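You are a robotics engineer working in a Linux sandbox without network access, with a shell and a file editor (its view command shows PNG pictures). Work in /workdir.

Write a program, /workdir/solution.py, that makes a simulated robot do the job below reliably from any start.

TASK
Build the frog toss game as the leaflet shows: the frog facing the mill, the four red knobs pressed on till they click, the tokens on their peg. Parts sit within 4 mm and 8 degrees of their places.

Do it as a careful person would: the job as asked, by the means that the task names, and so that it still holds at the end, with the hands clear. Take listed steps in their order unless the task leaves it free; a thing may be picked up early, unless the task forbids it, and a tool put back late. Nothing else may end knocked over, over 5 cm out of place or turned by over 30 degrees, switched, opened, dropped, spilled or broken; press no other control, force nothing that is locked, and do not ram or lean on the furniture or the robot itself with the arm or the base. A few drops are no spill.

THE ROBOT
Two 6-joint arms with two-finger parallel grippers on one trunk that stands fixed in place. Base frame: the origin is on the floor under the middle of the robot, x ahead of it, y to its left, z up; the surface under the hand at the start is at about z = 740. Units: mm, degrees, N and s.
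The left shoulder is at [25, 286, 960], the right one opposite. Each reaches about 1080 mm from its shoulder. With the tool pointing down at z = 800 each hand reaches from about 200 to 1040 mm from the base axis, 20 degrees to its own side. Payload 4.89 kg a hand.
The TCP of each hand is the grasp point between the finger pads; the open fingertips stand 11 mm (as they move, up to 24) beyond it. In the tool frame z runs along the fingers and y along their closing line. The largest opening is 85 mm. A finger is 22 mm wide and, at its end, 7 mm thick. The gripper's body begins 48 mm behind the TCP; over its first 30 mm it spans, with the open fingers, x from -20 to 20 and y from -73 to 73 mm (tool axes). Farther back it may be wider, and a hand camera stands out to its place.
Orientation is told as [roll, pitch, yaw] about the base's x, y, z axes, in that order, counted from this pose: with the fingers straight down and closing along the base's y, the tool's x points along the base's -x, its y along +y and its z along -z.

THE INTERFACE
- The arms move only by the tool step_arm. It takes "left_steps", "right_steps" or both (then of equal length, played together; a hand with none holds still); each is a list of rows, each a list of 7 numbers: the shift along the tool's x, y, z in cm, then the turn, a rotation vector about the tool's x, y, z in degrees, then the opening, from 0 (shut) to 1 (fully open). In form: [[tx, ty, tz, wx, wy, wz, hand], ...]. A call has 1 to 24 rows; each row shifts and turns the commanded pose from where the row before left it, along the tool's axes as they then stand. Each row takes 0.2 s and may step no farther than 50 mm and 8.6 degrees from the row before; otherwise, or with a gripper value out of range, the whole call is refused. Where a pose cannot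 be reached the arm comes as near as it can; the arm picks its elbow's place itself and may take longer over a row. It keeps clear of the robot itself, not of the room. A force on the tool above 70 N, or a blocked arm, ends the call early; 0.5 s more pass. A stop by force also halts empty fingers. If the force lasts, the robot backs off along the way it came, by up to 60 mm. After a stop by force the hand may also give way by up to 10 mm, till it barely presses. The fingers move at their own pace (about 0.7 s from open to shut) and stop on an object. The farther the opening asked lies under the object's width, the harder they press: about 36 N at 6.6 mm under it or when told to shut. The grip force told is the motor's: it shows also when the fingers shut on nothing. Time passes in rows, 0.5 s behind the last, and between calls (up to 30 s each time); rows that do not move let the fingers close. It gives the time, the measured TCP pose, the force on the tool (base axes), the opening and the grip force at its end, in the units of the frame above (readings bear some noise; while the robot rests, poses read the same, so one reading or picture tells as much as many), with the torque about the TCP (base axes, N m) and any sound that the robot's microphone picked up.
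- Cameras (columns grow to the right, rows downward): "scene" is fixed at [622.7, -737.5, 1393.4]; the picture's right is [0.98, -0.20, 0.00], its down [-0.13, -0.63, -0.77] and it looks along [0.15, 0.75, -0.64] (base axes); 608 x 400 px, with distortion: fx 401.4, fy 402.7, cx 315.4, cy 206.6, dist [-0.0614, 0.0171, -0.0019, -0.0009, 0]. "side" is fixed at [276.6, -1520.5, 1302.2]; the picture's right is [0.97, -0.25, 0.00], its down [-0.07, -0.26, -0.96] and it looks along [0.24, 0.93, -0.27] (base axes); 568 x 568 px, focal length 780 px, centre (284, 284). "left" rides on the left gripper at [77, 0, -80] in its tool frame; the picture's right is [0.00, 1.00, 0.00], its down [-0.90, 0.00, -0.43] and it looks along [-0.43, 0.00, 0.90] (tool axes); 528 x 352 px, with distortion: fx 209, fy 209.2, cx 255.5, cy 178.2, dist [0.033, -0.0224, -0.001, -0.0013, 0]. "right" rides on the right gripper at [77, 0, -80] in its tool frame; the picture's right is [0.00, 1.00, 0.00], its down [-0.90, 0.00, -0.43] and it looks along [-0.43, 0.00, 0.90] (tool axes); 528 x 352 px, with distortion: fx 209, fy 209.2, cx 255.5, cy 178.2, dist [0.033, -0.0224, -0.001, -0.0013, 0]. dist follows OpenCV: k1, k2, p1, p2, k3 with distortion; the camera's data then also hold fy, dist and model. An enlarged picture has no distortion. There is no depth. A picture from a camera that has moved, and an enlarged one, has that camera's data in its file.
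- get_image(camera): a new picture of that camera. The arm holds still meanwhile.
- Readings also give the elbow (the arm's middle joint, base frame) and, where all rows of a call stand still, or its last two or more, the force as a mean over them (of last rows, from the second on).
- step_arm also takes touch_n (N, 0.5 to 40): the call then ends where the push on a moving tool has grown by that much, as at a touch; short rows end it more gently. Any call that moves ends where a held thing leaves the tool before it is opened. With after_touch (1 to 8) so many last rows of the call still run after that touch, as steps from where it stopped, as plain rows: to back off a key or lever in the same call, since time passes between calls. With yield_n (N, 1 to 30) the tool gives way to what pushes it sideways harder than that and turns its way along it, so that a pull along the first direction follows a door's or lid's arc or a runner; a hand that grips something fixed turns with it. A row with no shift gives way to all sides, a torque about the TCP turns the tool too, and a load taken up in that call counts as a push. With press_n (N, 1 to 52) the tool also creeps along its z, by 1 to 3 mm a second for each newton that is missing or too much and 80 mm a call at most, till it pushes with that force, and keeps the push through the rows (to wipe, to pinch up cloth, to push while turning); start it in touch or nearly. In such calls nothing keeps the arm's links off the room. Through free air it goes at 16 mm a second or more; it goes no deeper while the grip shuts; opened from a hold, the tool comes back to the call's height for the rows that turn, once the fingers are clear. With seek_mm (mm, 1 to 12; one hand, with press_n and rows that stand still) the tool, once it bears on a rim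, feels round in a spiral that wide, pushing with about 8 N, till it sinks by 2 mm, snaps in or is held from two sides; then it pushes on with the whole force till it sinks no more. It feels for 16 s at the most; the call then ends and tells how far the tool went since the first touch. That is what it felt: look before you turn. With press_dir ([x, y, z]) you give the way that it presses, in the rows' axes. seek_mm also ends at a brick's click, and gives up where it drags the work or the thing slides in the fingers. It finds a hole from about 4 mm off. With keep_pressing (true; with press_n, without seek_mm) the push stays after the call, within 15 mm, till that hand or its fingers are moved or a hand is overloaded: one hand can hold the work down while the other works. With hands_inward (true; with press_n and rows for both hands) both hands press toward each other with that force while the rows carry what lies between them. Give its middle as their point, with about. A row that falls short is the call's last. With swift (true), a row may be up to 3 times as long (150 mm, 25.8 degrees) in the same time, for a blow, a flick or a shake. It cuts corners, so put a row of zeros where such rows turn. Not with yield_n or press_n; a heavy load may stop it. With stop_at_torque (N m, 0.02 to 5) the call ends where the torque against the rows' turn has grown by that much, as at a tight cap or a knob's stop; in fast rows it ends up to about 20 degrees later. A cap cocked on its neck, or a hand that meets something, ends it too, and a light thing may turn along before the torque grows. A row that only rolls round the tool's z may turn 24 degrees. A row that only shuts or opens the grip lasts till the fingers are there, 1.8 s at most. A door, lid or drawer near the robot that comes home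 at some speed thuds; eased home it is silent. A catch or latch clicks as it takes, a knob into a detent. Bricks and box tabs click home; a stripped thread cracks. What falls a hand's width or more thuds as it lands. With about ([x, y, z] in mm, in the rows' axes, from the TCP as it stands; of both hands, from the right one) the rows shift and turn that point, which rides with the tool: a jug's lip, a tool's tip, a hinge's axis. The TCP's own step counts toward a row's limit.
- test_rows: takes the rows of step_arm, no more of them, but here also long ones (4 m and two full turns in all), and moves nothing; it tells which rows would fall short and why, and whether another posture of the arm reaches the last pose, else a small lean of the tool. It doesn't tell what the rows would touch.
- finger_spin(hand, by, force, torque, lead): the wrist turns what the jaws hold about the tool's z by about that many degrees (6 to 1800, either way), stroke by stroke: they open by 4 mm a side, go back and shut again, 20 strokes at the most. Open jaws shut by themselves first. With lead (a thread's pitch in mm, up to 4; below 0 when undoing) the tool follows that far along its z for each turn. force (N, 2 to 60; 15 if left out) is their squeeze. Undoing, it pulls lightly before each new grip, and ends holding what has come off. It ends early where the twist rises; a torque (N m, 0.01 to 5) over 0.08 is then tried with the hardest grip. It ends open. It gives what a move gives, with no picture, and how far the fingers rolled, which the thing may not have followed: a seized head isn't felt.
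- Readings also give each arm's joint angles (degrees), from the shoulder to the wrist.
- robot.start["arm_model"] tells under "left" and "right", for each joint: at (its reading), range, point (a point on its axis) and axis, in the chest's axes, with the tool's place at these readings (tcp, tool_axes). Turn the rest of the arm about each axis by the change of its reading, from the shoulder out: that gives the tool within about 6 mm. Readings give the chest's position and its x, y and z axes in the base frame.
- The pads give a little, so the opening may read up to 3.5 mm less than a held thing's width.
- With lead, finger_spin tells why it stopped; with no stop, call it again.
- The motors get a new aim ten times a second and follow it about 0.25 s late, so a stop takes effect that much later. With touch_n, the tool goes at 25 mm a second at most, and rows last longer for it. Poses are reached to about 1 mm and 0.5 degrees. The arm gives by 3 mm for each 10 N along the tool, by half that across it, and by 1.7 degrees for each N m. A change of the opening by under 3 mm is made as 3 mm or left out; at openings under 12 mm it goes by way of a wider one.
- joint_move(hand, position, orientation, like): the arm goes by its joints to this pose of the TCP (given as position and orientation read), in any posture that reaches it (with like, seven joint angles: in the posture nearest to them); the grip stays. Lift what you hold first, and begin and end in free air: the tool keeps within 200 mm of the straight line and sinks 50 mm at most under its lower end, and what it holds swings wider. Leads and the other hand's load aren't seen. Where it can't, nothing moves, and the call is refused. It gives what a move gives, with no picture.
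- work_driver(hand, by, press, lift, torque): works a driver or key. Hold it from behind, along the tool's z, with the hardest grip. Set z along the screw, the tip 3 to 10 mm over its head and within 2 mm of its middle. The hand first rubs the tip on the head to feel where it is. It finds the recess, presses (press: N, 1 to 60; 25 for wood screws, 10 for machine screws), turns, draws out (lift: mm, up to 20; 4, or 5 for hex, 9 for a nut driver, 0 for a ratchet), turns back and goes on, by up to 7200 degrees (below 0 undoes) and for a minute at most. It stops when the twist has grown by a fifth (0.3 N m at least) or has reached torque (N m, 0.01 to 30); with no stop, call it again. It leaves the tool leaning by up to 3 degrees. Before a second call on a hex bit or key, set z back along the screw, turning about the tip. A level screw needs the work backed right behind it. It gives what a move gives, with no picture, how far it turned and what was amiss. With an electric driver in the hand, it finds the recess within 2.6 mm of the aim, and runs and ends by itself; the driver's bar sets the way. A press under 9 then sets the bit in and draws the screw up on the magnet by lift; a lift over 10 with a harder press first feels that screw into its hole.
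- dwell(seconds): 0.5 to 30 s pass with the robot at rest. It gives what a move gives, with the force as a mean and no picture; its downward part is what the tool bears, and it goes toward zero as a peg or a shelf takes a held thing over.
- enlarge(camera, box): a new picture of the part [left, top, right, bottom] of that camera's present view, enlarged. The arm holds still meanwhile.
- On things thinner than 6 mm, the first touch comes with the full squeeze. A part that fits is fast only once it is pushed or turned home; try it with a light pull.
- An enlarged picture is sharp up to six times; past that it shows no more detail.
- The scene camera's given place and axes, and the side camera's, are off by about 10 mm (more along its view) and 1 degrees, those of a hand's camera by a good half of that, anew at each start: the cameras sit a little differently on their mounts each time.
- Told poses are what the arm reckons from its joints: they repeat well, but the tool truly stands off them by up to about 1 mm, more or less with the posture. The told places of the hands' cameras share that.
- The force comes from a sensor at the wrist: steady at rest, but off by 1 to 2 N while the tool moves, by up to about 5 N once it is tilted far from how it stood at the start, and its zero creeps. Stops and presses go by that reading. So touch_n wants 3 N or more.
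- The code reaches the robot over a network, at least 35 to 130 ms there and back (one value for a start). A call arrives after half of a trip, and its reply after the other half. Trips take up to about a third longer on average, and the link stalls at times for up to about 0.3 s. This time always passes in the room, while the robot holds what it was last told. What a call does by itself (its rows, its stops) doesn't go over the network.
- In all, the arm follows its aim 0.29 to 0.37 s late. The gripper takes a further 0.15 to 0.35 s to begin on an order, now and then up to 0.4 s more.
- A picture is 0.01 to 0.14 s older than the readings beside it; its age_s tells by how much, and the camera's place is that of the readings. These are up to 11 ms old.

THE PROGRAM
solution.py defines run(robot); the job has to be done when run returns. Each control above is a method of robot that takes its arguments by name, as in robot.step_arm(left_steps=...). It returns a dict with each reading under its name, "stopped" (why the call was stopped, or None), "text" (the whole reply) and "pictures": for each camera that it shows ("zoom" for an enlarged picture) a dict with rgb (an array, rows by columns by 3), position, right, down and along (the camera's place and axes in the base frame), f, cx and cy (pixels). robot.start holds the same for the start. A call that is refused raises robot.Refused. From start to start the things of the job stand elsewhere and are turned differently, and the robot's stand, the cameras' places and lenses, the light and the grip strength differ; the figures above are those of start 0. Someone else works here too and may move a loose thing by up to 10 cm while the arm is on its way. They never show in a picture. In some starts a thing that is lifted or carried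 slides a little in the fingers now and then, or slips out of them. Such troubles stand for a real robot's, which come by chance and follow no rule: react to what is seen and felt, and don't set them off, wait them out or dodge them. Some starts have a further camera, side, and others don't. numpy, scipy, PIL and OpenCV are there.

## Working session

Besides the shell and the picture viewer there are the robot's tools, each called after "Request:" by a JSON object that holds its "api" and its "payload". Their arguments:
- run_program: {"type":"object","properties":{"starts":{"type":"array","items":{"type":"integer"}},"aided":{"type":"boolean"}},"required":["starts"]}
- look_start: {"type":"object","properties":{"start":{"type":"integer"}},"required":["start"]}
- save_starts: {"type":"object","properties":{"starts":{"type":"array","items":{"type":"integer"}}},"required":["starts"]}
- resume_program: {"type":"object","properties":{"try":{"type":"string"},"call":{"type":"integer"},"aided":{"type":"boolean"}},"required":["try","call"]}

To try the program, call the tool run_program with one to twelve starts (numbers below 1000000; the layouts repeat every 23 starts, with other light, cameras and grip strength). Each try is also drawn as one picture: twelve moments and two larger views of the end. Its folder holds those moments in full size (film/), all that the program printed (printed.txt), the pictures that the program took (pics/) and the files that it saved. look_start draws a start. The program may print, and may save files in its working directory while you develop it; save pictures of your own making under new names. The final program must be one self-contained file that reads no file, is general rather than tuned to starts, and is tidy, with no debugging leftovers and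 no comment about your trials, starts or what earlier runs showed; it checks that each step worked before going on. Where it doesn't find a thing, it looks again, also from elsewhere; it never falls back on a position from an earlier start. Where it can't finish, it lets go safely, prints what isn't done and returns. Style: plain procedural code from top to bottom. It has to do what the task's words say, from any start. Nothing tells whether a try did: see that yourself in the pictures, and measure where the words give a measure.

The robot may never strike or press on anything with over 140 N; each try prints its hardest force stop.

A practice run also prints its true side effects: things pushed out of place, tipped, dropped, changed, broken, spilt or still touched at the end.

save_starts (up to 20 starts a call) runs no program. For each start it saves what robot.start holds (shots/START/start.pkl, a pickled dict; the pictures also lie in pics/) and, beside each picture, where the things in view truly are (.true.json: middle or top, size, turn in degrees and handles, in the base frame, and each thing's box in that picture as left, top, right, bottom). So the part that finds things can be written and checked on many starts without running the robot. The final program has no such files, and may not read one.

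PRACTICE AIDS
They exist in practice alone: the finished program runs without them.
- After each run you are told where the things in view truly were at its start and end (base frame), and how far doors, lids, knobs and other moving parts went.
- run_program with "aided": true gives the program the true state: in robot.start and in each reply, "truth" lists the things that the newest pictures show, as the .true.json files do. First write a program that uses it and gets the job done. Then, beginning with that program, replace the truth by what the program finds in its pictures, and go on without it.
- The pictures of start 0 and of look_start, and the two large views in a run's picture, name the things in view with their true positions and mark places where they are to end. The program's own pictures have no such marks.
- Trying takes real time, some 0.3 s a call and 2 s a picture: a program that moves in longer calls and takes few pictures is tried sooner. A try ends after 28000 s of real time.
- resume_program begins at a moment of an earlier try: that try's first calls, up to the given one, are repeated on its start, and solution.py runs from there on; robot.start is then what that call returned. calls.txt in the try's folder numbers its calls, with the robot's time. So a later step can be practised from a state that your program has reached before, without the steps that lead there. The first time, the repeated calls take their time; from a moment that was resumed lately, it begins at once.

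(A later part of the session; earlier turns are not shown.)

```bash
cd /workdir; cat src/g_plan.py
```

```text
# ---------------------------------------------------------------- room for the arms

def room(centres, radii, things, enough=15.0):
    """How far sets of balls stay from the table and from things; no more than enough is told."""
    flat, sizes = centres.reshape(-1, 3), np.broadcast_to(radii, centres.shape[:-1]).ravel()
    gaps = np.minimum(flat[:, 2] - sizes - TABLE, enough)
    for thing in things:
        corners = carry(thing.T, box(*zip(thing.model.low, thing.model.high)))
        near = np.arange(len(flat))
        for axis in (1, 0, 2):
            beyond = np.maximum(corners[:, axis].min() - flat[near, axis], flat[near, axis] - corners[:, axis].max())
            near = near[beyond < sizes[near] + gaps[near]]
        if len(near):
            gaps[near] = np.minimum(gaps[near], distance_to(thing.model.rough, carry(inv(thing.T), flat[near])) - sizes[near])
    return gaps.reshape(centres.shape[:-1]).min(-1)


def arm_room(hand, T, gap, things, enough=15.0):
    """The same for an arm at tool poses. Its big links count as a little bigger than they are."""
    centres, radii = arm_balls(hand, T, gap)
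    return room(centres, radii + np.minimum(radii * 0.2, 8) * (radii > 15), things, enough)


def arms_apart(hand, T, gap):
    """How far an arm at tool poses stays from the other arm."""
    centres, radii = arm_balls(hand, T, gap)
    others, sizes = arm_balls(OTHER[hand], tool(OTHER[hand]), finger_gap(OTHER[hand]))
    mine, theirs = radii > 7, sizes > 7
    return (norm(centres[..., mine, None, :] - others[theirs]) - radii[mine, None] - sizes[theirs]).min((-1, -2))


def obstacles(*but):
    return [thing for thing in world.things if all(thing is not other for other in but)]


def path_room(hand, path):
    """For each pose on a path, how clear the arm and what it holds stay; below zero where the arm cannot go."""
    held = world.held[hand]
    things = obstacles(*world.held.values())
    gaps = np.minimum(arm_room(hand, path, finger_gap(hand), things), arms_apart(hand, path, finger_gap(hand)) - 12)
    if held:
        gaps = np.minimum(gaps, room(carry(path @ held.grip, held.model.dots), 3.0, things))
    return np.where(posture(hand, path).spare < -1, -99, gaps)


def route(hand, goal):
    """Tool poses that lead clear of everything to a goal, as low and direct as may be; None if none are found."""
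    start = tool(hand)
    ends = path_room(hand, np.array([start, goal]))
    low, upright = max(start[2, 3], goal[2, 3]), np.array([1, 0.4, 0.4, 1])
    for rise, draw_in, right_up in itertools.product((None, 0, 30, 70, 130, 220), (0, 60, 160), (False, True)):
        stops = []
        for T in (start, goal) if rise is not None else ():
            inward = unit(SHOULDER * MIRROR[hand] - T[:3, 3]) * (draw_in, draw_in, 0)
            axes = tool_axes(hand, posture(hand, T).angles * upright) if right_up else T[:3, :3]
            stops.append(pose((*T[:2, 3], low + rise) + inward, axes))
        legs = list(zip([start] + stops, stops + [goal]))
        path = np.vstack([sweep(hand, A, B, 4) for A, B in legs])
        away = [norm(path[:, :3, 3] - T[:3, 3]) for T in (start, goal)]
        if (path_room(hand, path) >= np.min([np.full(len(path), 10), *(ends[:, None] - 0.5 + np.array(away) / 8)], 0).clip(-5)).all():
            return np.vstack([sweep(hand, A, B) for A, B in legs])
    return None


# ---------------------------------------------------------------- ways to hold a part

PINCHES = {"long divider": [(Y, 6, grid((0, 30), 0, 28))],
           "short divider": [(Y, 6, grid((22, 40), 0, 28))],
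           "deck": [(Y, 44, grid(0, 40, 21))],
           "knob": [(X, 18.6, grid(0, 0, (11, 14))), (Z, 25, grid(0, 0, 12))],
           "frog": [(X, 40.6, grid(0, (2, 8), 17)), (Y, 38.6, grid((-13, 13), 0, 14)), (X, 30.8, grid(0, -10, 41)),
                    (X, 12, grid(0, 0, 5)), (Y, 16, grid(0, 0, 5))],
           "back board": [(Y, 8, np.array([(x, 0, 76 - abs(x) / 5) for x in (0, -30, 30, -60, 60)]))],
           "post": [(X, 12, grid(0, 0, (25, 31))), (Y, 16, grid(0, 0, (25, 33))), (Z, 44, grid(0, 0, 22))],
           "mill": [(Y, 27.2, grid(0, 0, (0, 9))), (X, 42, grid(0, 0, 10))],
           "bridge": [(Y, 14, np.array([(0, 0, 51), (18, 0, 44)])), (X, 58, grid(0, 0, 24))],
           "token": [(X, 32, grid(0, 0, 3.5))]}


@functools.cache
def grips(kind):
    """Tool poses in a part's frame that pinch it, their widths, and a cost for the less secure ones."""
    points, depth = bulk(kind)
    centre, found = points[depth < 0].mean(0), []
    for axis, width, contacts in PINCHES[kind]:
        contact, lean, roll, deep, aside = grid(range(len(contacts)), range(0, 360, 15), (0, 180), (2.5, 5, 9, 14), (-6, 0, 6)).T
        contact, along = contacts[contact.astype(int)], -X if axis is Z else -Z
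        axes = turn(lean[:, None] * axis) @ np.c_[np.cross(axis, along), axis, along] @ turn(roll[:, None] * Z)
        T = pose(contact, axes) @ pose(np.c_[aside, 0 * aside, deep - fingertip(width)])
        balls = gripper_balls(width + 1.5)
        gaps = distance_to(SHAPES[kind].rough, carry(T, balls[:, :3]).reshape(-1, 3)).reshape(len(T), -1) - balls[:, 3]
        costs = 2.5 / deep + abs(aside) / 15 + norm((contact - centre)[:, :2]) / 60
        found.append([v[(gaps.min(1) > -0.6) & (gaps[:, balls[:, 3] > 5].min(1) > 3)] for v in (T, np.full(len(T), width), costs, aside == 0)])
    return SimpleNamespace(**dict(zip(("T", "width", "cost", "centred"), map(np.concatenate, zip(*found)))))


def only(grip, chosen):
    return SimpleNamespace(**{name: values[chosen] for name, values in vars(grip).items()})


def hold_costs(hand, grip, poses, things, own=(), slack=8):
    """How awkward it is to hold a part with each grip (columns) at each of its poses (rows); inf where it can't be done."""
    costs, upward = np.full((len(poses), len(grip.T)), np.inf), poses[:, 2, :3]
    rows, columns = np.nonzero((upward @ grip.T[:, :3, 2].T < -0.48) & (abs(upward @ grip.T[:, :3, 1].T) < 0.6))
    T = poses[rows] @ grip.T[columns]
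    spare = np.minimum(posture(hand, T).spare, posture(hand, shifted(T, Z * 50)).spare)
    cost = (angle(T[:, :3, 2], -Z) / 35) ** 2 + 4 * T[:, 2, 1] ** 2 + np.maximum(1 - spare / 30, 0) ** 2
    for other in world.failed:
        cost += 4 * ((norm(T[:, :2, 3] - other[:2, 3]) < 20) & (abs(T[:, :3, 1] @ other[:3, 1]) > 0.9) & (T[:, :3, 2] @ other[:3, 2] > 0.95))
    needed = 0.8 if slack > 6 else -0.3
    for width in np.unique(grip.width):
        some = np.flatnonzero((spare > 2) & (grip.width[columns] == width))
        for opening, height, others in ((slack, 0, [*things, *own]), (0, 0, things), (slack, 14, [*things, *own])):
            gaps = np.concatenate([arm_room(hand, shifted(T[part], Z * height), min(width + opening, 85), others, 6)
                                   for part in np.array_split(some, len(some) // 1500 + 1)])
            cost[some] += 0.8 / np.maximum(gaps, 0.6)
            some = some[gaps > needed]
        costs[rows[some], columns[some]] = cost[some]
    return costs


PLAIN, TRICKY = [(0, 8)], [(0, 4.5), (-12, 15), (12, 15), (-24, 22), (24, 22)]


def picks(part, things, ways):
    """For each hand the grips that can take a part where it is, with their costs and the part's pose in the shut fingers.

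    A way says by how many degrees the shutting fingers may turn the part, and how much wider than it they come down.
    """
    grip, found = grips(part.kind), {}
    sources = [turned_about(part.T, Z * skew, middle_of(part)) @ SYMMETRIES[part.kind] for skew, _ in ways]
    for hand in HANDS:
        costs = np.vstack([hold_costs(hand, grip, poses, things, [part], slack) + abs(skew) / 10 for poses, (skew, slack) in zip(sources, ways)])
        options = SimpleNamespace(T=grip.T, width=grip.width, cost=grip.cost + costs.min(0), source=np.vstack(sources)[costs.argmin(0)])
        if (costs < np.inf).any():
            found[hand] = only(options, options.cost < np.inf)
    return found


def plan_move(part, options, targets, extra=None):
    """The cheapest of some picks that brings a part to one of some poses: seats, or stopovers with an extra cost each."""
    plans = []
    for hand, grip in options.items():
        costs = 1.5 * hold_costs(hand, grip, targets, obstacles(part)) + grip.cost + (0 if extra is None else extra[:, None])
        if (costs < np.inf).any():
            row, k = np.unravel_index(costs.argmin(), costs.shape)
            plans.append(SimpleNamespace(cost=costs.min(), part=part, hand=hand, source=grip.source[k], target=targets[row],
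                                         grip=grip.T[k], width=grip.width[k], seats=extra is None))
    return cheapest(plans)


def cheapest(plans):
    return min(filter(None, plans), key=lambda plan: plan.cost, default=None)


# ---------------------------------------------------------------- where the parts go

SEATS = {"long divider": [pose((0, 0, 8))], "short divider": [pose((0, 0, 8)) @ spun(90)], "deck": pose((0, 0, 50)) @ HALF_TURN,
         "knob": [pose((x, y, 12)) for x, y in CORNERS], "frog": [pose((0, 40, 18))], "back board": [pose((0, 88, 1))],
         "post": [pose((x, -24, 1)) for x in (-37, 37)], "mill": [pose((0, -24, 37.5))],
         "bridge": [pose((x, -6, 1)) for x in (-80, 80)], "token": [pose((0, -75, z)) for z in (16, 23, 30)]}


def base_of(kind):
    return all_of("cabinet" if kind in ("long divider", "short divider", "deck") else "deck")[0]


def placed(kind):
    return [part for part in all_of(kind) if part.placed]


def loose(*kinds):
    return [part for part in world.things if part.kind in kinds and not part.placed]


def free_seats(kind):
    """The places that wait for parts of a kind. The deck turns its back to the side on which the back board waits."""
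    base = base_of(kind)
    if kind == "deck":
        return [min(base.T @ SEATS[kind], key=lambda T: T[1, 1])]
    frame = free_seats("deck")[0] if base.kind == "deck" and not base.placed else base.T
    return [frame @ seat for seat in SEATS[kind] if all(apartness(kind, part.seat, seat) > 3 for part in placed(kind))]


def seat_poses(kind):
    """All poses in which the next part of a kind would sit in a place of its own."""
    return np.vstack([seat @ SYMMETRIES[kind] for seat in free_seats(kind)[:1 if kind == "token" else None]])


def table_outline():
    """Lines around all that stands on the table: what lies within them is table top."""
    return ConvexHull(np.vstack([carry(thing.T, thing.model.corners)[:, :2] for thing in world.things])).equations


def free_spots(part):
    """The roomiest places for a part: on the table's right, middle and left, and on the tray."""
    places = grid(np.arange(500, 900, 10), np.arange(-450, 451, 10), TABLE)
    gaps = 10 - (places[:, :2] @ world.table[:, :2].T + world.table[:, 2]).max(1)
    zones = [abs(places[:, 1] - y) <= 150 for y in (-300, 0, 300)]
    for tray in all_of("tray"):
        flat = carry(tray.T, [(-70, -195, 16), (0, -195, 16), (70, -195, 16), (10, -130, 16), (70, -130, 16)])
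        places, gaps = np.vstack([places, flat]), np.r_[gaps, np.full(len(flat), 65)]
        zones = [np.r_[zone, np.zeros(len(flat), bool)] for zone in zones] + [places[:, 2] > TABLE]
    for thing in obstacles(part):
        apart = distance_to(thing.model.rough, carry(inv(thing.T), places + Z * 6)) - 15 * (thing.kind == "cabinet")
        gaps = np.where((thing.kind == "tray") & (places[:, 2] > TABLE), gaps, np.minimum(gaps, apart))
    merit = np.minimum(gaps - part.model.radius, 70) - norm(places[:, :2] - (650, 0)) / 25
    best = [np.where(zone, merit, -999).argmax() for zone in zones]
    return [places[k] for k in best if gaps[k] > part.model.radius]


def stopovers(part):
    """Poses in which a part may be put down to be taken anew, and what it costs to go on from each to a seat."""
    kind, like = part.kind, SYMMETRIES[part.kind]
    rests = np.array([pose(spot) @ spin @ rest for spot in free_spots(part) for rest in resting_poses(kind)
                      for spin in ANY_TURN[::24 if len(like) > 8 and abs(rest[2, 2]) > 0.99 else 2]]).reshape(-1, 4, 4)
    poses, grip = (rests[:, None] @ like).reshape(-1, 4, 4), only(grips(kind), grips(kind).centred)
    holds = np.hstack([hold_costs(hand, grip, poses, obstacles(part)) for hand in HANDS])
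    holds = holds.reshape(len(rests), len(like), holds.shape[1]).min(1)
    seating = 1.5 * np.concatenate([hold_costs(hand, grip, seat_poses(kind), obstacles(part)).min(0) for hand in HANDS])
    costs = np.full(len(rests), 50.0)
    for _ in range(3):
        onward = np.minimum(seating, (1.5 * holds + costs[:, None]).min(0, initial=np.inf)) + np.tile(grip.cost, 2)
        costs = np.minimum(costs, 4 + (holds + onward).min(1))
    return poses, costs.repeat(len(like))


def plan_aside(part):
    """A move that brings a part to a stopover or, failing that, gets a loose neighbour out of the way."""
    neighbours = sorted(loose(*COLOURS), key=lambda other: norm(middle_of(other) - middle_of(part)))[1:4]
    blockers = [other for other in neighbours if norm(middle_of(other) - middle_of(part)) < 110]
    for ways in (PLAIN, TRICKY):
        for mover in [part] + blockers:
            if mover is part or picks(part, obstacles(part, mover), ways):
                options = picks(mover, obstacles(mover), ways)
                plan = plan_move(mover, options, *stopovers(mover)) if options else None
                if plan:
                    return plan
    return None


def plan_step(kind):
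    """The best move for one of the loose parts of a kind: to its place, or where that is too awkward, to a stopover."""
    plans = [plan_move(part, picks(part, obstacles(part), PLAIN), seat_poses(kind)) for part in loose(kind)]
    if all(plan is None or plan.cost > 13 for plan in plans):
        plans.append(next(filter(None, map(plan_aside, loose(kind))), None))
    return cheapest(plans)


def hemmed_in():
    """The small parts that no hand could well take once the game has grown up to their turn."""
    things, parts = world.things, []
    for kind in SEATS:
        coming = [new_thing(kind, T) for T in free_seats(kind)]
        for part in loose(kind) if kind in COLOURS else []:
            parts += [] if picks(part, [thing for thing in things + coming[:4 * (kind == "knob")] if thing is not part], PLAIN) else [part]
        things = [thing for thing in things if thing.kind != kind or thing.placed] + coming
    return parts
```

```bash
cd /workdir; cat src/h_act.py
```

```text
# ---------------------------------------------------------------- moving

PARKED = {hand: pose((430, 560, 1080) * MIRROR[hand], np.diag([-1, 1, -1])) for hand in HANDS}


def carry_along():
    """Keeps held parts with their hands, and set parts with the game."""
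    for hand, part in world.held.items():
        if part:
            part.T = tool(hand) @ part.grip
    for deck in placed("deck"):
        all_of("cabinet")[0].T = deck.T @ inv(deck.seat)
    for part in world.things:
        if part.placed:
            part.T = base_of(part.kind).T @ part.seat


def lose(part, why):
    """Gives up what was known of a part's place; it will be looked for around there."""
    world.things.remove(part)
    world.doubts.append(middle_of(part))
    world.held = {hand: None if held is part else held for hand, held in world.held.items()}
    raise Trouble(f"the {part.kind} {why}")


def move(hand, path, **options):
    stopped = follow(hand, path, **options)
    carry_along()
    for holder, part in world.held.items():
        if part and ("left the tool" in str(stopped) or finger_gap(holder) < 1.5):
            note("lost at", tool(holder)[:3, 3], stopped, finger_gap(holder), "since taken %.0f s" % (world.now["time_s"] - world.taken))
            lose(part, "has slipped out of the fingers")
    return stopped


def go(hand, T, **options):
    return move(hand, sweep(hand, tool(hand), T), **options)


def lower(hand, T, step, force=4):
    """Goes straight to a pose, so many mm a row, till something is touched. Tells whether it was."""
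    count = int(norm(T[:3, 3] - tool(hand)[:3, 3]) / step + 1)
    return bool(move(hand, pose(np.linspace(world.aim[hand][:3, 3], T[:3, 3], count + 1)[1:], T[:3, :3]), touch_n=force))


def rise(hand, height):
    """Goes up by so much, drawing in toward the shoulder if the arm needs that."""
    inward = unit((SHOULDER * MIRROR[hand] - tool(hand)[:3, 3]) * (1, 1, 0))
    goals = shifted(tool(hand), Z * height + np.outer((0, 8, 20), inward))
    go(hand, goals[(posture(hand, goals).spare > 0).argmax()])


def travel(hand, goal):
    path = route(hand, goal)
    if path is None and not world.held[OTHER[hand]] and route(OTHER[hand], PARKED[OTHER[hand]]) is not None:
        park(OTHER[hand])
        path = route(hand, goal)
    if path is None:
        world.failed.append(goal)
        raise Trouble(f"the {hand} arm finds no clear way")
    stopped = move(hand, path)
    if stopped:
        world.doubts.append(tool(hand)[:3, 3])
        raise Trouble(f"the {hand} arm was stopped on its way: {stopped}")


def park(hand):
    if norm(tool(hand)[:3, 3] - PARKED[hand][:3, 3]) > 10:
        travel(hand, PARKED[hand])


# ---------------------------------------------------------------- looking

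def preview(hand, T):
    """What is known of the picture that a hand's camera would take from a tool pose."""
    balls = zip(arm_balls(hand, T, finger_gap(hand)), arm_balls(OTHER[hand], tool(OTHER[hand]), finger_gap(OTHER[hand])))
    return SimpleNamespace(eye=T @ world.mount[hand], f=LENS.f, centre=LENS.centre, rgb=np.empty(LENS.size[::-1]),
                           balls=[np.concatenate(part) for part in balls])


def look_at(hand, points, detail=2.6):
    """Pictures by a hand's camera that cover some points with about so many pixels to the mm."""
    view = preview(hand, tool(hand))
    pixels = project(view, points)
    low, high = (pixels.min(0) - 10).clip(0, LENS.size - 10), (pixels.max(0) + 10).clip(10, LENS.size)
    zoom = np.clip(detail * norm(points.mean(0) - view.eye[:3, 3]) / LENS.f, 1, 5)
    tiles = np.ceil((high - low) / LENS.size * zoom - 0.1).astype(int).clip(1)
    size = (high - low) / tiles
    return [enlarge(hand, low + (tile + 0.5) * size, min((LENS.size / size).min(), 6)) for tile in grid(*map(range, tiles))]


def look_with_both(part, base):
    """Pictures by both cameras of a part and of what it goes onto."""
    near = np.vstack([dots_of(part), dots_of(part) - Z * 20])
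    if part.model.radius > 70:
        return [picture for hand in HANDS for picture in look_at(hand, np.vstack([near, dots_of(base)]))]
    return [picture for hand in HANDS for picture in look_at(hand, near) + look_at(hand, dots_of(base), 1.2)]


def insight(thing, picture):
    """How firmly the edges that a picture can show pin a thing down: an information matrix for its shift and turn."""
    points, stretches = outline(thing, picture)
    back = picture.eye[:3, 3] - points
    across = np.cross(unit(back), stretches)
    slopes = unit(across) * (200 / (norm(back) + 100))[:, None]
    rows = np.c_[slopes, np.cross(points - middle_of(thing), slopes) / thing.model.radius]
    return rows.T * norm(across) @ rows / thing.model.radius


def clear_stations(hand, tools):
    """Which tool poses a hand can take with room to spare."""
    clear = posture(hand, tools).spare > 5
    clear[clear] = arm_room(hand, tools[clear], finger_gap(hand), world.things, 30) > 22
    clear[clear] = arms_apart(hand, tools[clear], finger_gap(hand)) > 40
    return clear


def watch(hand, things, pictures=()):
    """Takes a hand's camera to where it adds the most to what some pictures show of things."""
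    thing = things[0]
    choices = grid(np.arange(0, 360, 20), (20, 38, 54, 68), np.array([150, 210, 290, 380]) + thing.model.radius, (0, -90, 90, 180))
    tools = np.array([station(middle_of(thing), *choice) for choice in choices])
    effort, nearest = choices[:, 2] + abs(choices[:, 3]) / 4 - posture(hand, tools).spare.clip(0, 30), {}
    for k in sorted(np.flatnonzero(clear_stations(hand, tools)), key=effort.__getitem__):
        nearest.setdefault(tuple(choices[k, :2]), tools[k])
    known = [0.02 * np.eye(6) + sum(insight(thing, picture) for picture in pictures) for thing in things]

    def doubt(T):
        return sum(np.trace(inv(before + insight(thing, preview(hand, T)))) for thing, before in zip(things, known))

    for T in sorted(nearest.values(), key=doubt)[:8]:
        if route(hand, T) is not None:
            return travel(hand, T)
    note("no place to watch from")


SURVEY = [(880, 100, 0, 45, 560), (680, 440, 80, 35, 430), (620, 230, 140, 20, 330), (890, 150, 0, 15, 380),
          (830, 150, -75, 35, 430), (670, 40, -135, 30, 480), (620, 330, 0, 20, 290), (560, 110, -15, 28, 330)]


def stations_around(hand, place):
    """Tool poses from which a hand's camera sees a place from different sides."""
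    stations = []
    for azimuth in np.array([-150, -75, 0, 75]) * MIRROR[hand][1] + world.chance.uniform(-25, 25):
        tools = np.array([station(place, azimuth, *choice) for choice in grid((30, 18, 45), (300, 380), (0, -90, 90))])
        stations += list(tools[clear_stations(hand, tools)][:1])
    return stations


def survey(near=None):
    """Pictures from stations of both hands: of the whole table, or of what is near a place."""
    pictures = []
    for hand in HANDS:
        park(OTHER[hand])
        side = MIRROR[hand][1]
        stations = [station(np.array([x, side * y, TABLE]), side * azimuth, *rest) for x, y, azimuth, *rest in SURVEY]
        for goal in stations if near is None else stations_around(hand, np.array([*near[:2], TRAY])):
            if route(hand, goal) is not None:
                travel(hand, goal)
                pictures += [enlarge(hand, middle, 2.8) for middle in grid((100, 260, 420), (62, 165))]
    return pictures


def take_stock(pictures):
    """Brings what is known of all parts up to date with some pictures."""
    for part in [part for part in world.things if part.kind in COLOURS and not part.placed]:
        views, before = best_pictures(pictures, middle_of(part), 6), part.T
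        if sum(len(outline(part, view)[0]) > 25 for view in views) > 2 and fit([part], [LOOSE], views, 2.5)[0] < 0.35:
            note("gone:", part.kind, middle_of(part))
            world.things.remove(part)
    known = list(world.things)  # dev
    find_everything(pictures)
    note("stock", [(t.kind, middle_of(t).round().tolist(), round(angle(t.T[:3, 2], Z)), round(float(t.merit), 2)) for t in world.things if t not in known], "missing", [k for k in COUNTS if missing(k)])
    show(pictures, [t for t in world.things if t not in known], "stock")


# ---------------------------------------------------------------- taking and putting down

def widest_opening(hand, T, width):
    """The opening, at most 24 mm more than a part's width, that leaves the fingers the most room at a pose."""
    openings = np.minimum(width + np.array([4.5, 6, 8, 12, 15, 19, 24]), 85)
    gaps = [arm_room(hand, np.array([T, shifted(T, Z * 14)]), opening, world.things).min() for opening in openings]
    return openings[np.argmax(gaps + np.minimum(openings - width, 12) / 8)]


def headroom(part, T):
    """How far a tool has to rise from a pose to be clear of a part."""
    return max(dots_of(part)[:, 2].max() - T[2, 3], 0) + 45


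def take(plan):
    """Looks at a part from close by, grips it and lifts it."""
    hand, part, grasp = plan.hand, plan.part, plan.source @ plan.grip
    before, pictures = part.T, []
    park(OTHER[hand])
    world.opening[hand] = widest_opening(hand, grasp, plan.width)
    for last in (False, True):
        travel(hand, shifted(grasp, Z * headroom(part, grasp)))
        part.T, pictures = before, pictures + look_at(hand, dots_of(part))
        found = fit([part], [RESTING], pictures, 3)[0]
        note("hover", part.kind, hand, "found %.2f" % found, delta(before, part.T, part), "open", world.opening[hand])
        show(pictures, [part], "hover")
        if found > 0.55 or last:
            break
        watch(hand, [part], pictures)
        pictures = look_at(hand, dots_of(part))
    if found < 0.4:
        lose(part, "is not where it was")
    grasp = part.T @ inv(before) @ grasp
    go(hand, shifted(grasp, Z * (headroom(part, grasp) - 20)))
    lower(hand, grasp, 4, 5)
    if tool(hand)[2, 3] < grasp[2, 3] + 2:
        set_fingers(hand, 0)
    note("shut gap %.1f of %.1f" % (finger_gap(hand), plan.width), delta(grasp, tool(hand)), world.now[hand + "_wrist_force"])
    if not -4 < finger_gap(hand) - plan.width < 1.5:
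        world.failed.append(grasp)
        set_fingers(hand, widest_opening(hand, grasp, max(plan.width, finger_gap(hand))))
        rise(hand, headroom(part, grasp))
        lose(part, "could not be gripped")
    part.grip, part.width = shifted(inv(plan.grip), (inv(tool(hand)) @ grasp)[:3, 3] * (1, 0, 1)), plan.width
    world.held[hand] = part
    world.taken = world.now["time_s"]  # dev
    rise(hand, 45)


def let_go(hand):
    part = world.held[hand]
    set_fingers(hand, widest_opening(hand, tool(hand), part.width))
    world.held[hand] = None
    rise(hand, headroom(part, tool(hand)))


def put_down(hand, T):
    """Sets the held part down on the table at a pose."""
    part = world.held[hand]
    travel(hand, shifted(T, Z * 25) @ inv(part.grip))
    lower(hand, shifted(T, -Z * 3) @ inv(part.grip), 1.5)
    note("put down", delta(T, part.T))
    part.T = T
    let_go(hand)


def put_away(hand):
    """Sets the held part down wherever its grip allows."""
    part = world.held[hand]
    poses, extra = stopovers(part)
    costs = hold_costs(hand, SimpleNamespace(T=inv(part.grip)[None], width=np.array([part.width])), poses, obstacles(part))[:, 0]
    if not (costs < np.inf).any():
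        raise Trouble(f"there is no place to put the {part.kind} down")
    put_down(hand, poses[(costs + extra).argmin()])


# ---------------------------------------------------------------- setting a part in its place

DEPTHS = {"long divider": 42, "short divider": 42, "deck": 23, "knob": 11, "frog": 12, "back board": 11, "post": 11, "mill": 9,
          "bridge": 11, "token": 30}


def measure(hand, base):
    """Looks how the held part sits in the fingers and where its base stands."""
    part, T = world.held[hand], tool(hand)
    pictures, before, results = look_with_both(part, base), (part.T, base.T), []
    pinch = point(T, Z * (fingertip(part.width) - 8))
    for pitch in (0, -5, 5, -12, 12, -22, 22):
        part.T, base.T = turned_about(before[0], T[:3, 1] * pitch, pinch), before[1]
        for reach in (6, 3, 1.5):
            found = fit([part, base], [(T[:3, :3], (1.5, 0.4, 1.5, 0.7, 4, 0.7)), STANDING], pictures, reach)
        results.append((found[0] - 0.03 * bool(pitch), found, part.T, base.T))
        if max(result[0] for result in results) > 0.62:
            break
    _, found, part.T, base.T = max(results, key=lambda result: result[0])
    note("look", found.round(2), len(results), "part", delta(before[0], part.T, part, T), "base", delta(before[1], base.T, base))
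    show(pictures, [part, base], "over")
    if found.min() < 0.35:
        part.T, base.T = before
        world.doubts.append(middle_of(base))
        raise Trouble(f"the {(part, base)[found.argmin()].kind} is not seen where it should be")
    part.grip = inv(T) @ part.T
    carry_along()


def foot_offset(part, T):
    """How far the foot of a part lies from where it would at another pose: sideways at the most, and upward at the most."""
    foot = part.model.corners[part.model.corners[:, 2] < part.model.low[2] + 2.1]
    foot = np.array([-37 * X, 37 * X]) if part.kind == "mill" else np.zeros((1, 3)) if part.kind in ("knob", "token") else foot
    offsets = carry(part.T, foot) - carry(T, foot)
    return norm(offsets[:, :2]).max(), offsets[:, 2].max()


def sits(part, T):
    """Whether a part is in the place of a pose. A knob stands a little high till it is pressed."""
    aside, above = foot_offset(part, T)
    leaning = 0 if part.kind == "mill" else angle(part.T[:3, 2], T[:3, 2])
    return aside < 2.5 and -3 < above < (5 if part.kind == "knob" else 2.5) and leaning < 7


def line_up(hand, T):
    """Brings the held part to a pose. The arm's steps are coarse, so it comes up to it anew till it is close."""
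    part = world.held[hand]
    goal = T @ inv(part.grip)
    go(hand, goal)
    for count in range(8):
        if norm((part.T - T)[:2, 3]) < 0.2 + 0.03 * count:
            break
        move(hand, [shifted(goal, (2, 2, 2)), goal])


def set_in(hand, seat):
    """Lowers the held part into its place, with the other hand's camera looking on."""
    part = world.held[hand]
    base, depth = base_of(part.kind), DEPTHS[part.kind] - (seat[2, 3] - 16 if part.kind == "token" else 0)

    def above(height):
        return shifted(base.T @ seat, Z * height)

    def tool_above(height):
        return above(height) @ inv(part.grip)

    travel(hand, tool_above(depth + 14))
    views = []
    for attempt in range(6):
        if attempt % 2 == 0:
            watch(OTHER[hand], [part, base], [preview(hand, tool(hand)), *views])
            views.append(preview(OTHER[hand], tool(OTHER[hand])))
            measure(hand, base)
        for _ in range(3):
            if path_room(hand, np.array([tool_above(depth + 5)]))[0] < -1.5 or arm_room(hand, tool_above(0), part.width, obstacles(part)) < -1:
                raise Trouble(f"the {part.kind} sits askew in the fingers")
            go(hand, tool_above(depth + 5))
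            before = inv(base.T) @ part.T
            measure(hand, base)
            if foot_offset(part, base.T @ before)[0] < 0.6:
                break
        line_up(hand, above(depth + 2))
        note("lined", delta(above(depth + 2), part.T), "foot %.2f" % foot_offset(part, above(0))[0])
        touched = lower(hand, tool_above(depth - 5), 1)
        note("entry", attempt, touched, delta(above(depth), part.T), world.now[hand + "_wrist_force"])
        if not touched and part.model.radius > 70:
            measure(hand, base)
            touched = foot_offset(part, above(depth - 5))[1] > 2.5
        if touched and attempt and "divider" not in part.kind:
            move(hand, [tool(hand)], press_n=10, seek_mm=2, press_dir=(-tool(hand)[2, :3]).tolist())
            note("seek", delta(above(depth), part.T), remarks()[:150])
            touched = part.T[2, 3] > above(depth - 3)[2, 3]
        if not touched:
            touched = lower(hand, shifted(world.aim[hand], Z * (above(-1)[2, 3] - part.T[2, 3])), 1.5, 6)
            note("down", touched, delta(above(0), part.T), world.now[hand + "_wrist_force"])
            measure(hand, base)
            note("foot", np.round(foot_offset(part, above(0)), 1))
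            if foot_offset(part, above(0))[1] < (6.5 if part.kind == "knob" else 2.5):
                return let_go(hand)
        rise(hand, max(depth + 6 + above(0)[2, 3] - part.T[2, 3], 6))
    world.failed.append(tool_above(0))
    raise Trouble(f"the {part.kind} does not go in")


def confirm(part, seat):
    """Looks whether a part that was let go sits in its place."""
    base = base_of(part.kind)
    part.T = base.T @ seat
    pictures = look_with_both(part, base)
    found = fit([part, base], [(np.eye(3), (1, 1, 3, 3, 3, 3)), STANDING], pictures, 3)[0]
    note("SET", part.kind, "%.2f" % found, delta(base.T @ seat, part.T, part, base.T), np.round(foot_offset(part, base.T @ seat), 1))
    show(pictures, [part, base], "set")
    if found < 0.35 or not sits(part, base.T @ seat):
        lose(part, "does not sit in its place")
    part.placed, part.seat = True, seat
    carry_along()


def press(knob):
    """Presses a knob on with the shut fingertips till it clicks."""
    top, choices = point(knob.T, Z * 25), []
    for hand in HANDS:
        leaning = turn(np.cross(unit((top - SHOULDER * MIRROR[hand]) * (1, 1, 0)), Z) * np.array([[0], [10], [20]]))
        tools = pose(top, (leaning[:, None] @ (ANY_TURN @ spun(180, Y))[:, :3, :3]).reshape(-1, 3, 3)) @ pose(-Z * fingertip(0))
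        spare = np.minimum(posture(hand, shifted(tools, Z * 50)).spare, 10 * arm_room(hand, tools, 0, obstacles(knob)))
        efforts = angle(tools[:, :3, 2], -Z) + norm(turn_of(tools[:, :3, :3] @ tool(hand)[:3, :3].T)) / 30 - spare.clip(None, 30)
        choices.append((efforts.min() + norm(tool(hand)[:3, 3] - top) / 50, hand, tools[efforts.argmin()]))
    _, hand, goal = min(choices, key=lambda choice: choice[0])
    world.opening[hand] = 0
    travel(hand, shifted(goal, Z * 40))
    go(hand, shifted(goal, Z * 12))
    lower(hand, shifted(goal, -Z * 3), 2)
    note("knob touch", hand, delta(goal, tool(hand)))
    for force in (20, 35, 52):
        move(hand, [tool(hand)] * 4, press_n=force, press_dir=(-tool(hand)[2, :3]).tolist())
        knob.clicked = "snap" in str(world.now.get("heard"))
        if knob.clicked:
            break
    note("pressed", force, knob.clicked, delta(goal, tool(hand)))
    rise(hand, 70)
    if not knob.clicked:
        raise Trouble("the knob has not clicked")
```

```bash
cd /workdir; cat src/i_task.py; cat solution.py; cat dev/build.py dev/harness.py dev/log.sh
```

```text
# ---------------------------------------------------------------- the job

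NEEDS = {"long divider": (), "short divider": ("long divider",), "deck": ("short divider",), "mill": ("deck", "post")}


def done(kind):
    return sum(kind != "knob" or part.clicked for part in placed(kind))


def free_hands():
    """After a trouble: backs off, and puts down what is still held."""
    for hand in HANDS:
        if path_room(hand, tool(hand)[None])[0] < 10:
            rise(hand, 40)
        if world.held[hand]:
            put_away(hand)


def adopt(kind):
    """Counts parts as set that are seen to sit in their places already."""
    for part in loose(kind):
        T = min(seat_poses(kind), key=lambda T: norm(carry(T, part.model.dots) - dots_of(part)).sum())
        if sits(part, T):
            part.placed, part.seat = True, inv(base_of(kind).T) @ T
            note("adopted", kind)


def carry_out(plan):
    part = plan.part
    note("PLAN", part.kind, plan.hand, "seat" if plan.seats else "aside to %s t%.0f" % (plan.target[:3, 3].round(), angle(plan.target[:3, 2], Z)), "cost %.1f width %.0f tilts %.0f %.0f" % (plan.cost, plan.width, angle((plan.source @ plan.grip)[:3, 2], -Z), angle((plan.target @ plan.grip)[:3, 2], -Z)), middle_of(part).round())
    seat = inv(base_of(part.kind).T) @ plan.target
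    take(plan)
    if plan.seats:
        set_in(plan.hand, seat)
        confirm(part, seat)
    else:
        put_down(plan.hand, plan.target)


def settle(kind):
    """Empties the hands and looks anew wherever something is in doubt or a part of a kind is missing."""
    free_hands()
    while world.doubts:
        take_stock(survey(world.doubts.pop()))
    if missing(kind) and not loose(kind):
        take_stock(survey())
    adopt(kind)


def advance(kind):
    """Does one step toward setting all parts of a kind."""
    settle(kind)
    checkpoint(kind)
    if len(placed(kind)) == done(kind) < COUNTS[kind]:
        plan = plan_step(kind)
        if plan:
            carry_out(plan)
        elif loose(kind):
            lose(loose(kind)[0], "lies where no hand can take it")
        else:
            raise Trouble(f"no {kind} is found")
    for knob in placed("knob"):
        if not knob.clicked:
            press(knob)


def make_room():
    """Moves parts aside that the growing game would shut in."""
    for part in hemmed_in():
        plan = plan_aside(part)
        if plan:
            carry_out(plan)


def attempt(step, *details):
    """Tries a step, and tells whether it went without trouble."""
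    try:
        step(*details)
    except Trouble as trouble:
        note("TROUBLE", trouble)
        return False
    return True


def build():
    if not world.things:  # dev
      pictures = survey()  # dev
      calibrate(pictures)  # dev
      take_stock(pictures)  # dev
      world.table = table_outline()  # dev
      attempt(make_room)  # dev
    for kind in SEATS:
        patience = 4 + COUNTS[kind]
        while done(kind) < COUNTS[kind] and patience > 0 and all(done(k) == COUNTS[k] for k in NEEDS.get(kind, ["deck"])):
            patience -= 0.25 if attempt(advance, kind) else 1


def run(robot):
    vars(world).update(robot=robot, now=robot.start, things=[], doubts=[], failed=[], chance=np.random.default_rng(0),
                       opening=dict.fromkeys(HANDS, 85.0), mount=dict.fromkeys(HANDS, CAMERA), held=dict.fromkeys(HANDS))
    world.aim = {hand: tool(hand) for hand in HANDS}
    begin(robot)  # dev
    build()
    free_hands()
    for hand in HANDS:
        park(hand)
    print("Not done:", [kind for kind in SEATS if done(kind) < COUNTS[kind]])
import sys; sys.path.insert(0,'/workdir/dev')
import build as B_; exec(compile(B_.source(),'program','exec')); exec(open('/workdir/dev/harness.py').read())
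RESUME=None
import sys,glob
def source(names=None):
    return ''.join(open(f).read() for f in sorted(glob.glob('/workdir/src/*.py')) if names is None or f.split('/')[-1][0] in names)
# dev helpers, executed in the program's namespace
import pickle,os,time
np.set_printoptions(suppress=True,precision=2,linewidth=200)
def delta(A,B,thing=None,frame=None):
    c=thing.model.middle if thing else np.zeros(3);R=np.eye(3) if frame is None else frame[:3,:3]
    return '[%5.2f %5.2f %5.2f |%5.2f %5.2f %5.2f]'%(*((point(B,c)-point(A,c))@R),*(turn_of(B[:3,:3]@A[:3,:3].T)@R))
SHOWN=[0]
def show(pictures,things,label):
    SHOWN[0]+=1
    P=[{k:(cv2.imencode('.jpg',v[...,::-1],[cv2.IMWRITE_JPEG_QUALITY,96,cv2.IMWRITE_JPEG_SAMPLING_FACTOR,cv2.IMWRITE_JPEG_SAMPLING_FACTOR_444])[1] if k=='rgb' else v) for k,v in vars(p).items() if k not in('soft','masks')} for p in pictures]
    W=list(world.things)+[t for t in things if not any(t is u for u in world.things)]
    pickle.dump((P,[{k:v for k,v in vars(t).items() if k not in('model','name')} for t in W],[[i for i,u in enumerate(W) if u is t][0] for t in things],label),open('v%03d.pkl'%SHOWN[0],'wb'))
    print('         (v%d: %d)'%(SHOWN[0],len(P)))
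class Counted:
    def __init__(s,robot,n=0): s.r=robot;s.n=n;s.start=robot.start;s.Refused=robot.Refused
    def __getattr__(s,k):
        def f(**a):
            s.n+=1;r=getattr(s.r,k)(**a)
            for l in r['text'].split('\n'):
                if 'sound' in l.lower() or 'heard' in l.lower(): print('   SOUND',s.n,l)
            return r
        return f
def checkpoint(label=''):
    T=[{k:v for k,v in vars(t).items() if k not in('model','name')} for t in world.things]
    held={h:[i for i,t in enumerate(world.things) if t is p] for h,p in world.held.items()}
    rest={k:v for k,v in vars(world).items() if k not in('robot','now','things','held','log','logs','notes','pictures')}
    pickle.dump((T,held,rest,world.robot.n),open('ck%d.pkl'%world.robot.n,'wb'));print('--- call',world.robot.n,'cpu %.0f'%time.process_time())
def restore(robot,f):
    T,held,rest,n=pickle.load(open('/workdir/runs/'+f,'rb'));vars(world).update(rest);world.things=[]
    for d in T:
        t=new_thing(d['kind'],d['T']);vars(t).update(d);world.things.append(t)
    world.held={h:world.things[i[0]] if i else None for h,i in held.items()};world.robot=Counted(robot,n);world.now=robot.start;pass
    if not hasattr(world,'aim'): world.aim={h:tool(h) for h in HANDS}
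def remarks():
    return ' / '.join(l for l in world.now['text'].split('\n') if not l.startswith(('left_','right_','chest','time_s','left joints','right joints')))

def note(*words):
    print("%5.0f"%world.now["time_s"],*words,flush=True)
def begin(robot):
    world.robot=Counted(robot)
    if RESUME: restore(robot,RESUME)
#!/bin/bash
# log.sh [run prefix] : compact log
d=$(ls -d /workdir/runs/$1* | tail -1); echo $d; sed -z 's/\n *(v\([0-9]*\): [0-9]*)/ v\1/g' $d/printed.txt | sed 's/  */ /g; s/\([ [|-]\)0\./\1./g' | cut -c1-${2:-170}
```

```bash
cd /workdir; ls runs | tail -14; ls runs/021_start58 | head -20; tail -5 runs/021_start58/printed.txt; tail -3 runs/021_start58/calls.txt; for s in 59 61 62; do tail -3 runs/021_start$s/printed.txt; tail -2 runs/021_start$s/calls.txt; done; grep -h "^--- call" runs/021_start64/printed.txt | head -3; free -m; nproc
```

```text
019_start27
020_start27
021_start58
021_start59
021_start60
021_start61
021_start62
021_start63
021_start64
021_start65
021_start66
021_start67
021_start68
021_start69
calls.txt
film
film.png
pics
printed.txt
solution.py
112 66.6 s enlarge
113 66.7 s enlarge
114 66.7 s enlarge
113 71.2 s enlarge
114 71.3 s enlarge
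   69 stock [('cabinet', [780.0, 157.0, 776.0], 0, 1.0), ('deck', [701.0, 492.0, 763.0], 0, 1.0), ('tray', [755.0, -155.0, 758.0], 0, 1.0), ('back board', [885.0, -155.0, 791.0], 0, 1.0), ('token', [623.0, -80.0, 769.0], 1, 1.0), ('token', [623.0, -155.0, 769.0], 0, 1.0), ('token', [623.0, -230.0, 769.0], 2, 1.0), ('rack', [929.0, 455.0, 751.0], 0, 1.0), ('long divider', [950.0, 448.0, 767.0], 0, 1.0), ('short divider', [908.0, 461.0, 767.0], 0, 1.0), ('leaflet', [1125.0, 203.0, 871.0], 0, 1.0), ('frog', [619.0, 96.0, 768.0], 0, 1.04), ('knob', [610.0, 182.0, 752.0], 1, 1.41), ('mill', [724.0, -2.0, 753.0], 90, 1.13), ('knob', [567.0, -70.0, 753.0], 1, 1.47), ('knob', [931.0, -174.0, 752.0], 3, 1.21), ('knob', [961.0, -134.0, 752.0], 1, 1.35), ('bridge', [822.0, -365.0, 768.0], 0, 1.29), ('bridge', [625.0, -338.0, 768.0], 0, 1.28), ('post', [838.0, 10.0, 745.0], 90, 1.26), ('post', [923.0, 25.0, 762.0], 0, 1.14)] missing []
         (v1: 96)
113 69.3 s enlarge
114 69.3 s enlarge
113 73.8 s enlarge
114 74.0 s enlarge
--- call 114 cpu 62
--- call 185 cpu 66
--- call 254 cpu 70
               total        used        free      shared  buff/cache   available
Mem:            3984         364        3225          13         632        3619
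Swap:              0           0           0
2
```

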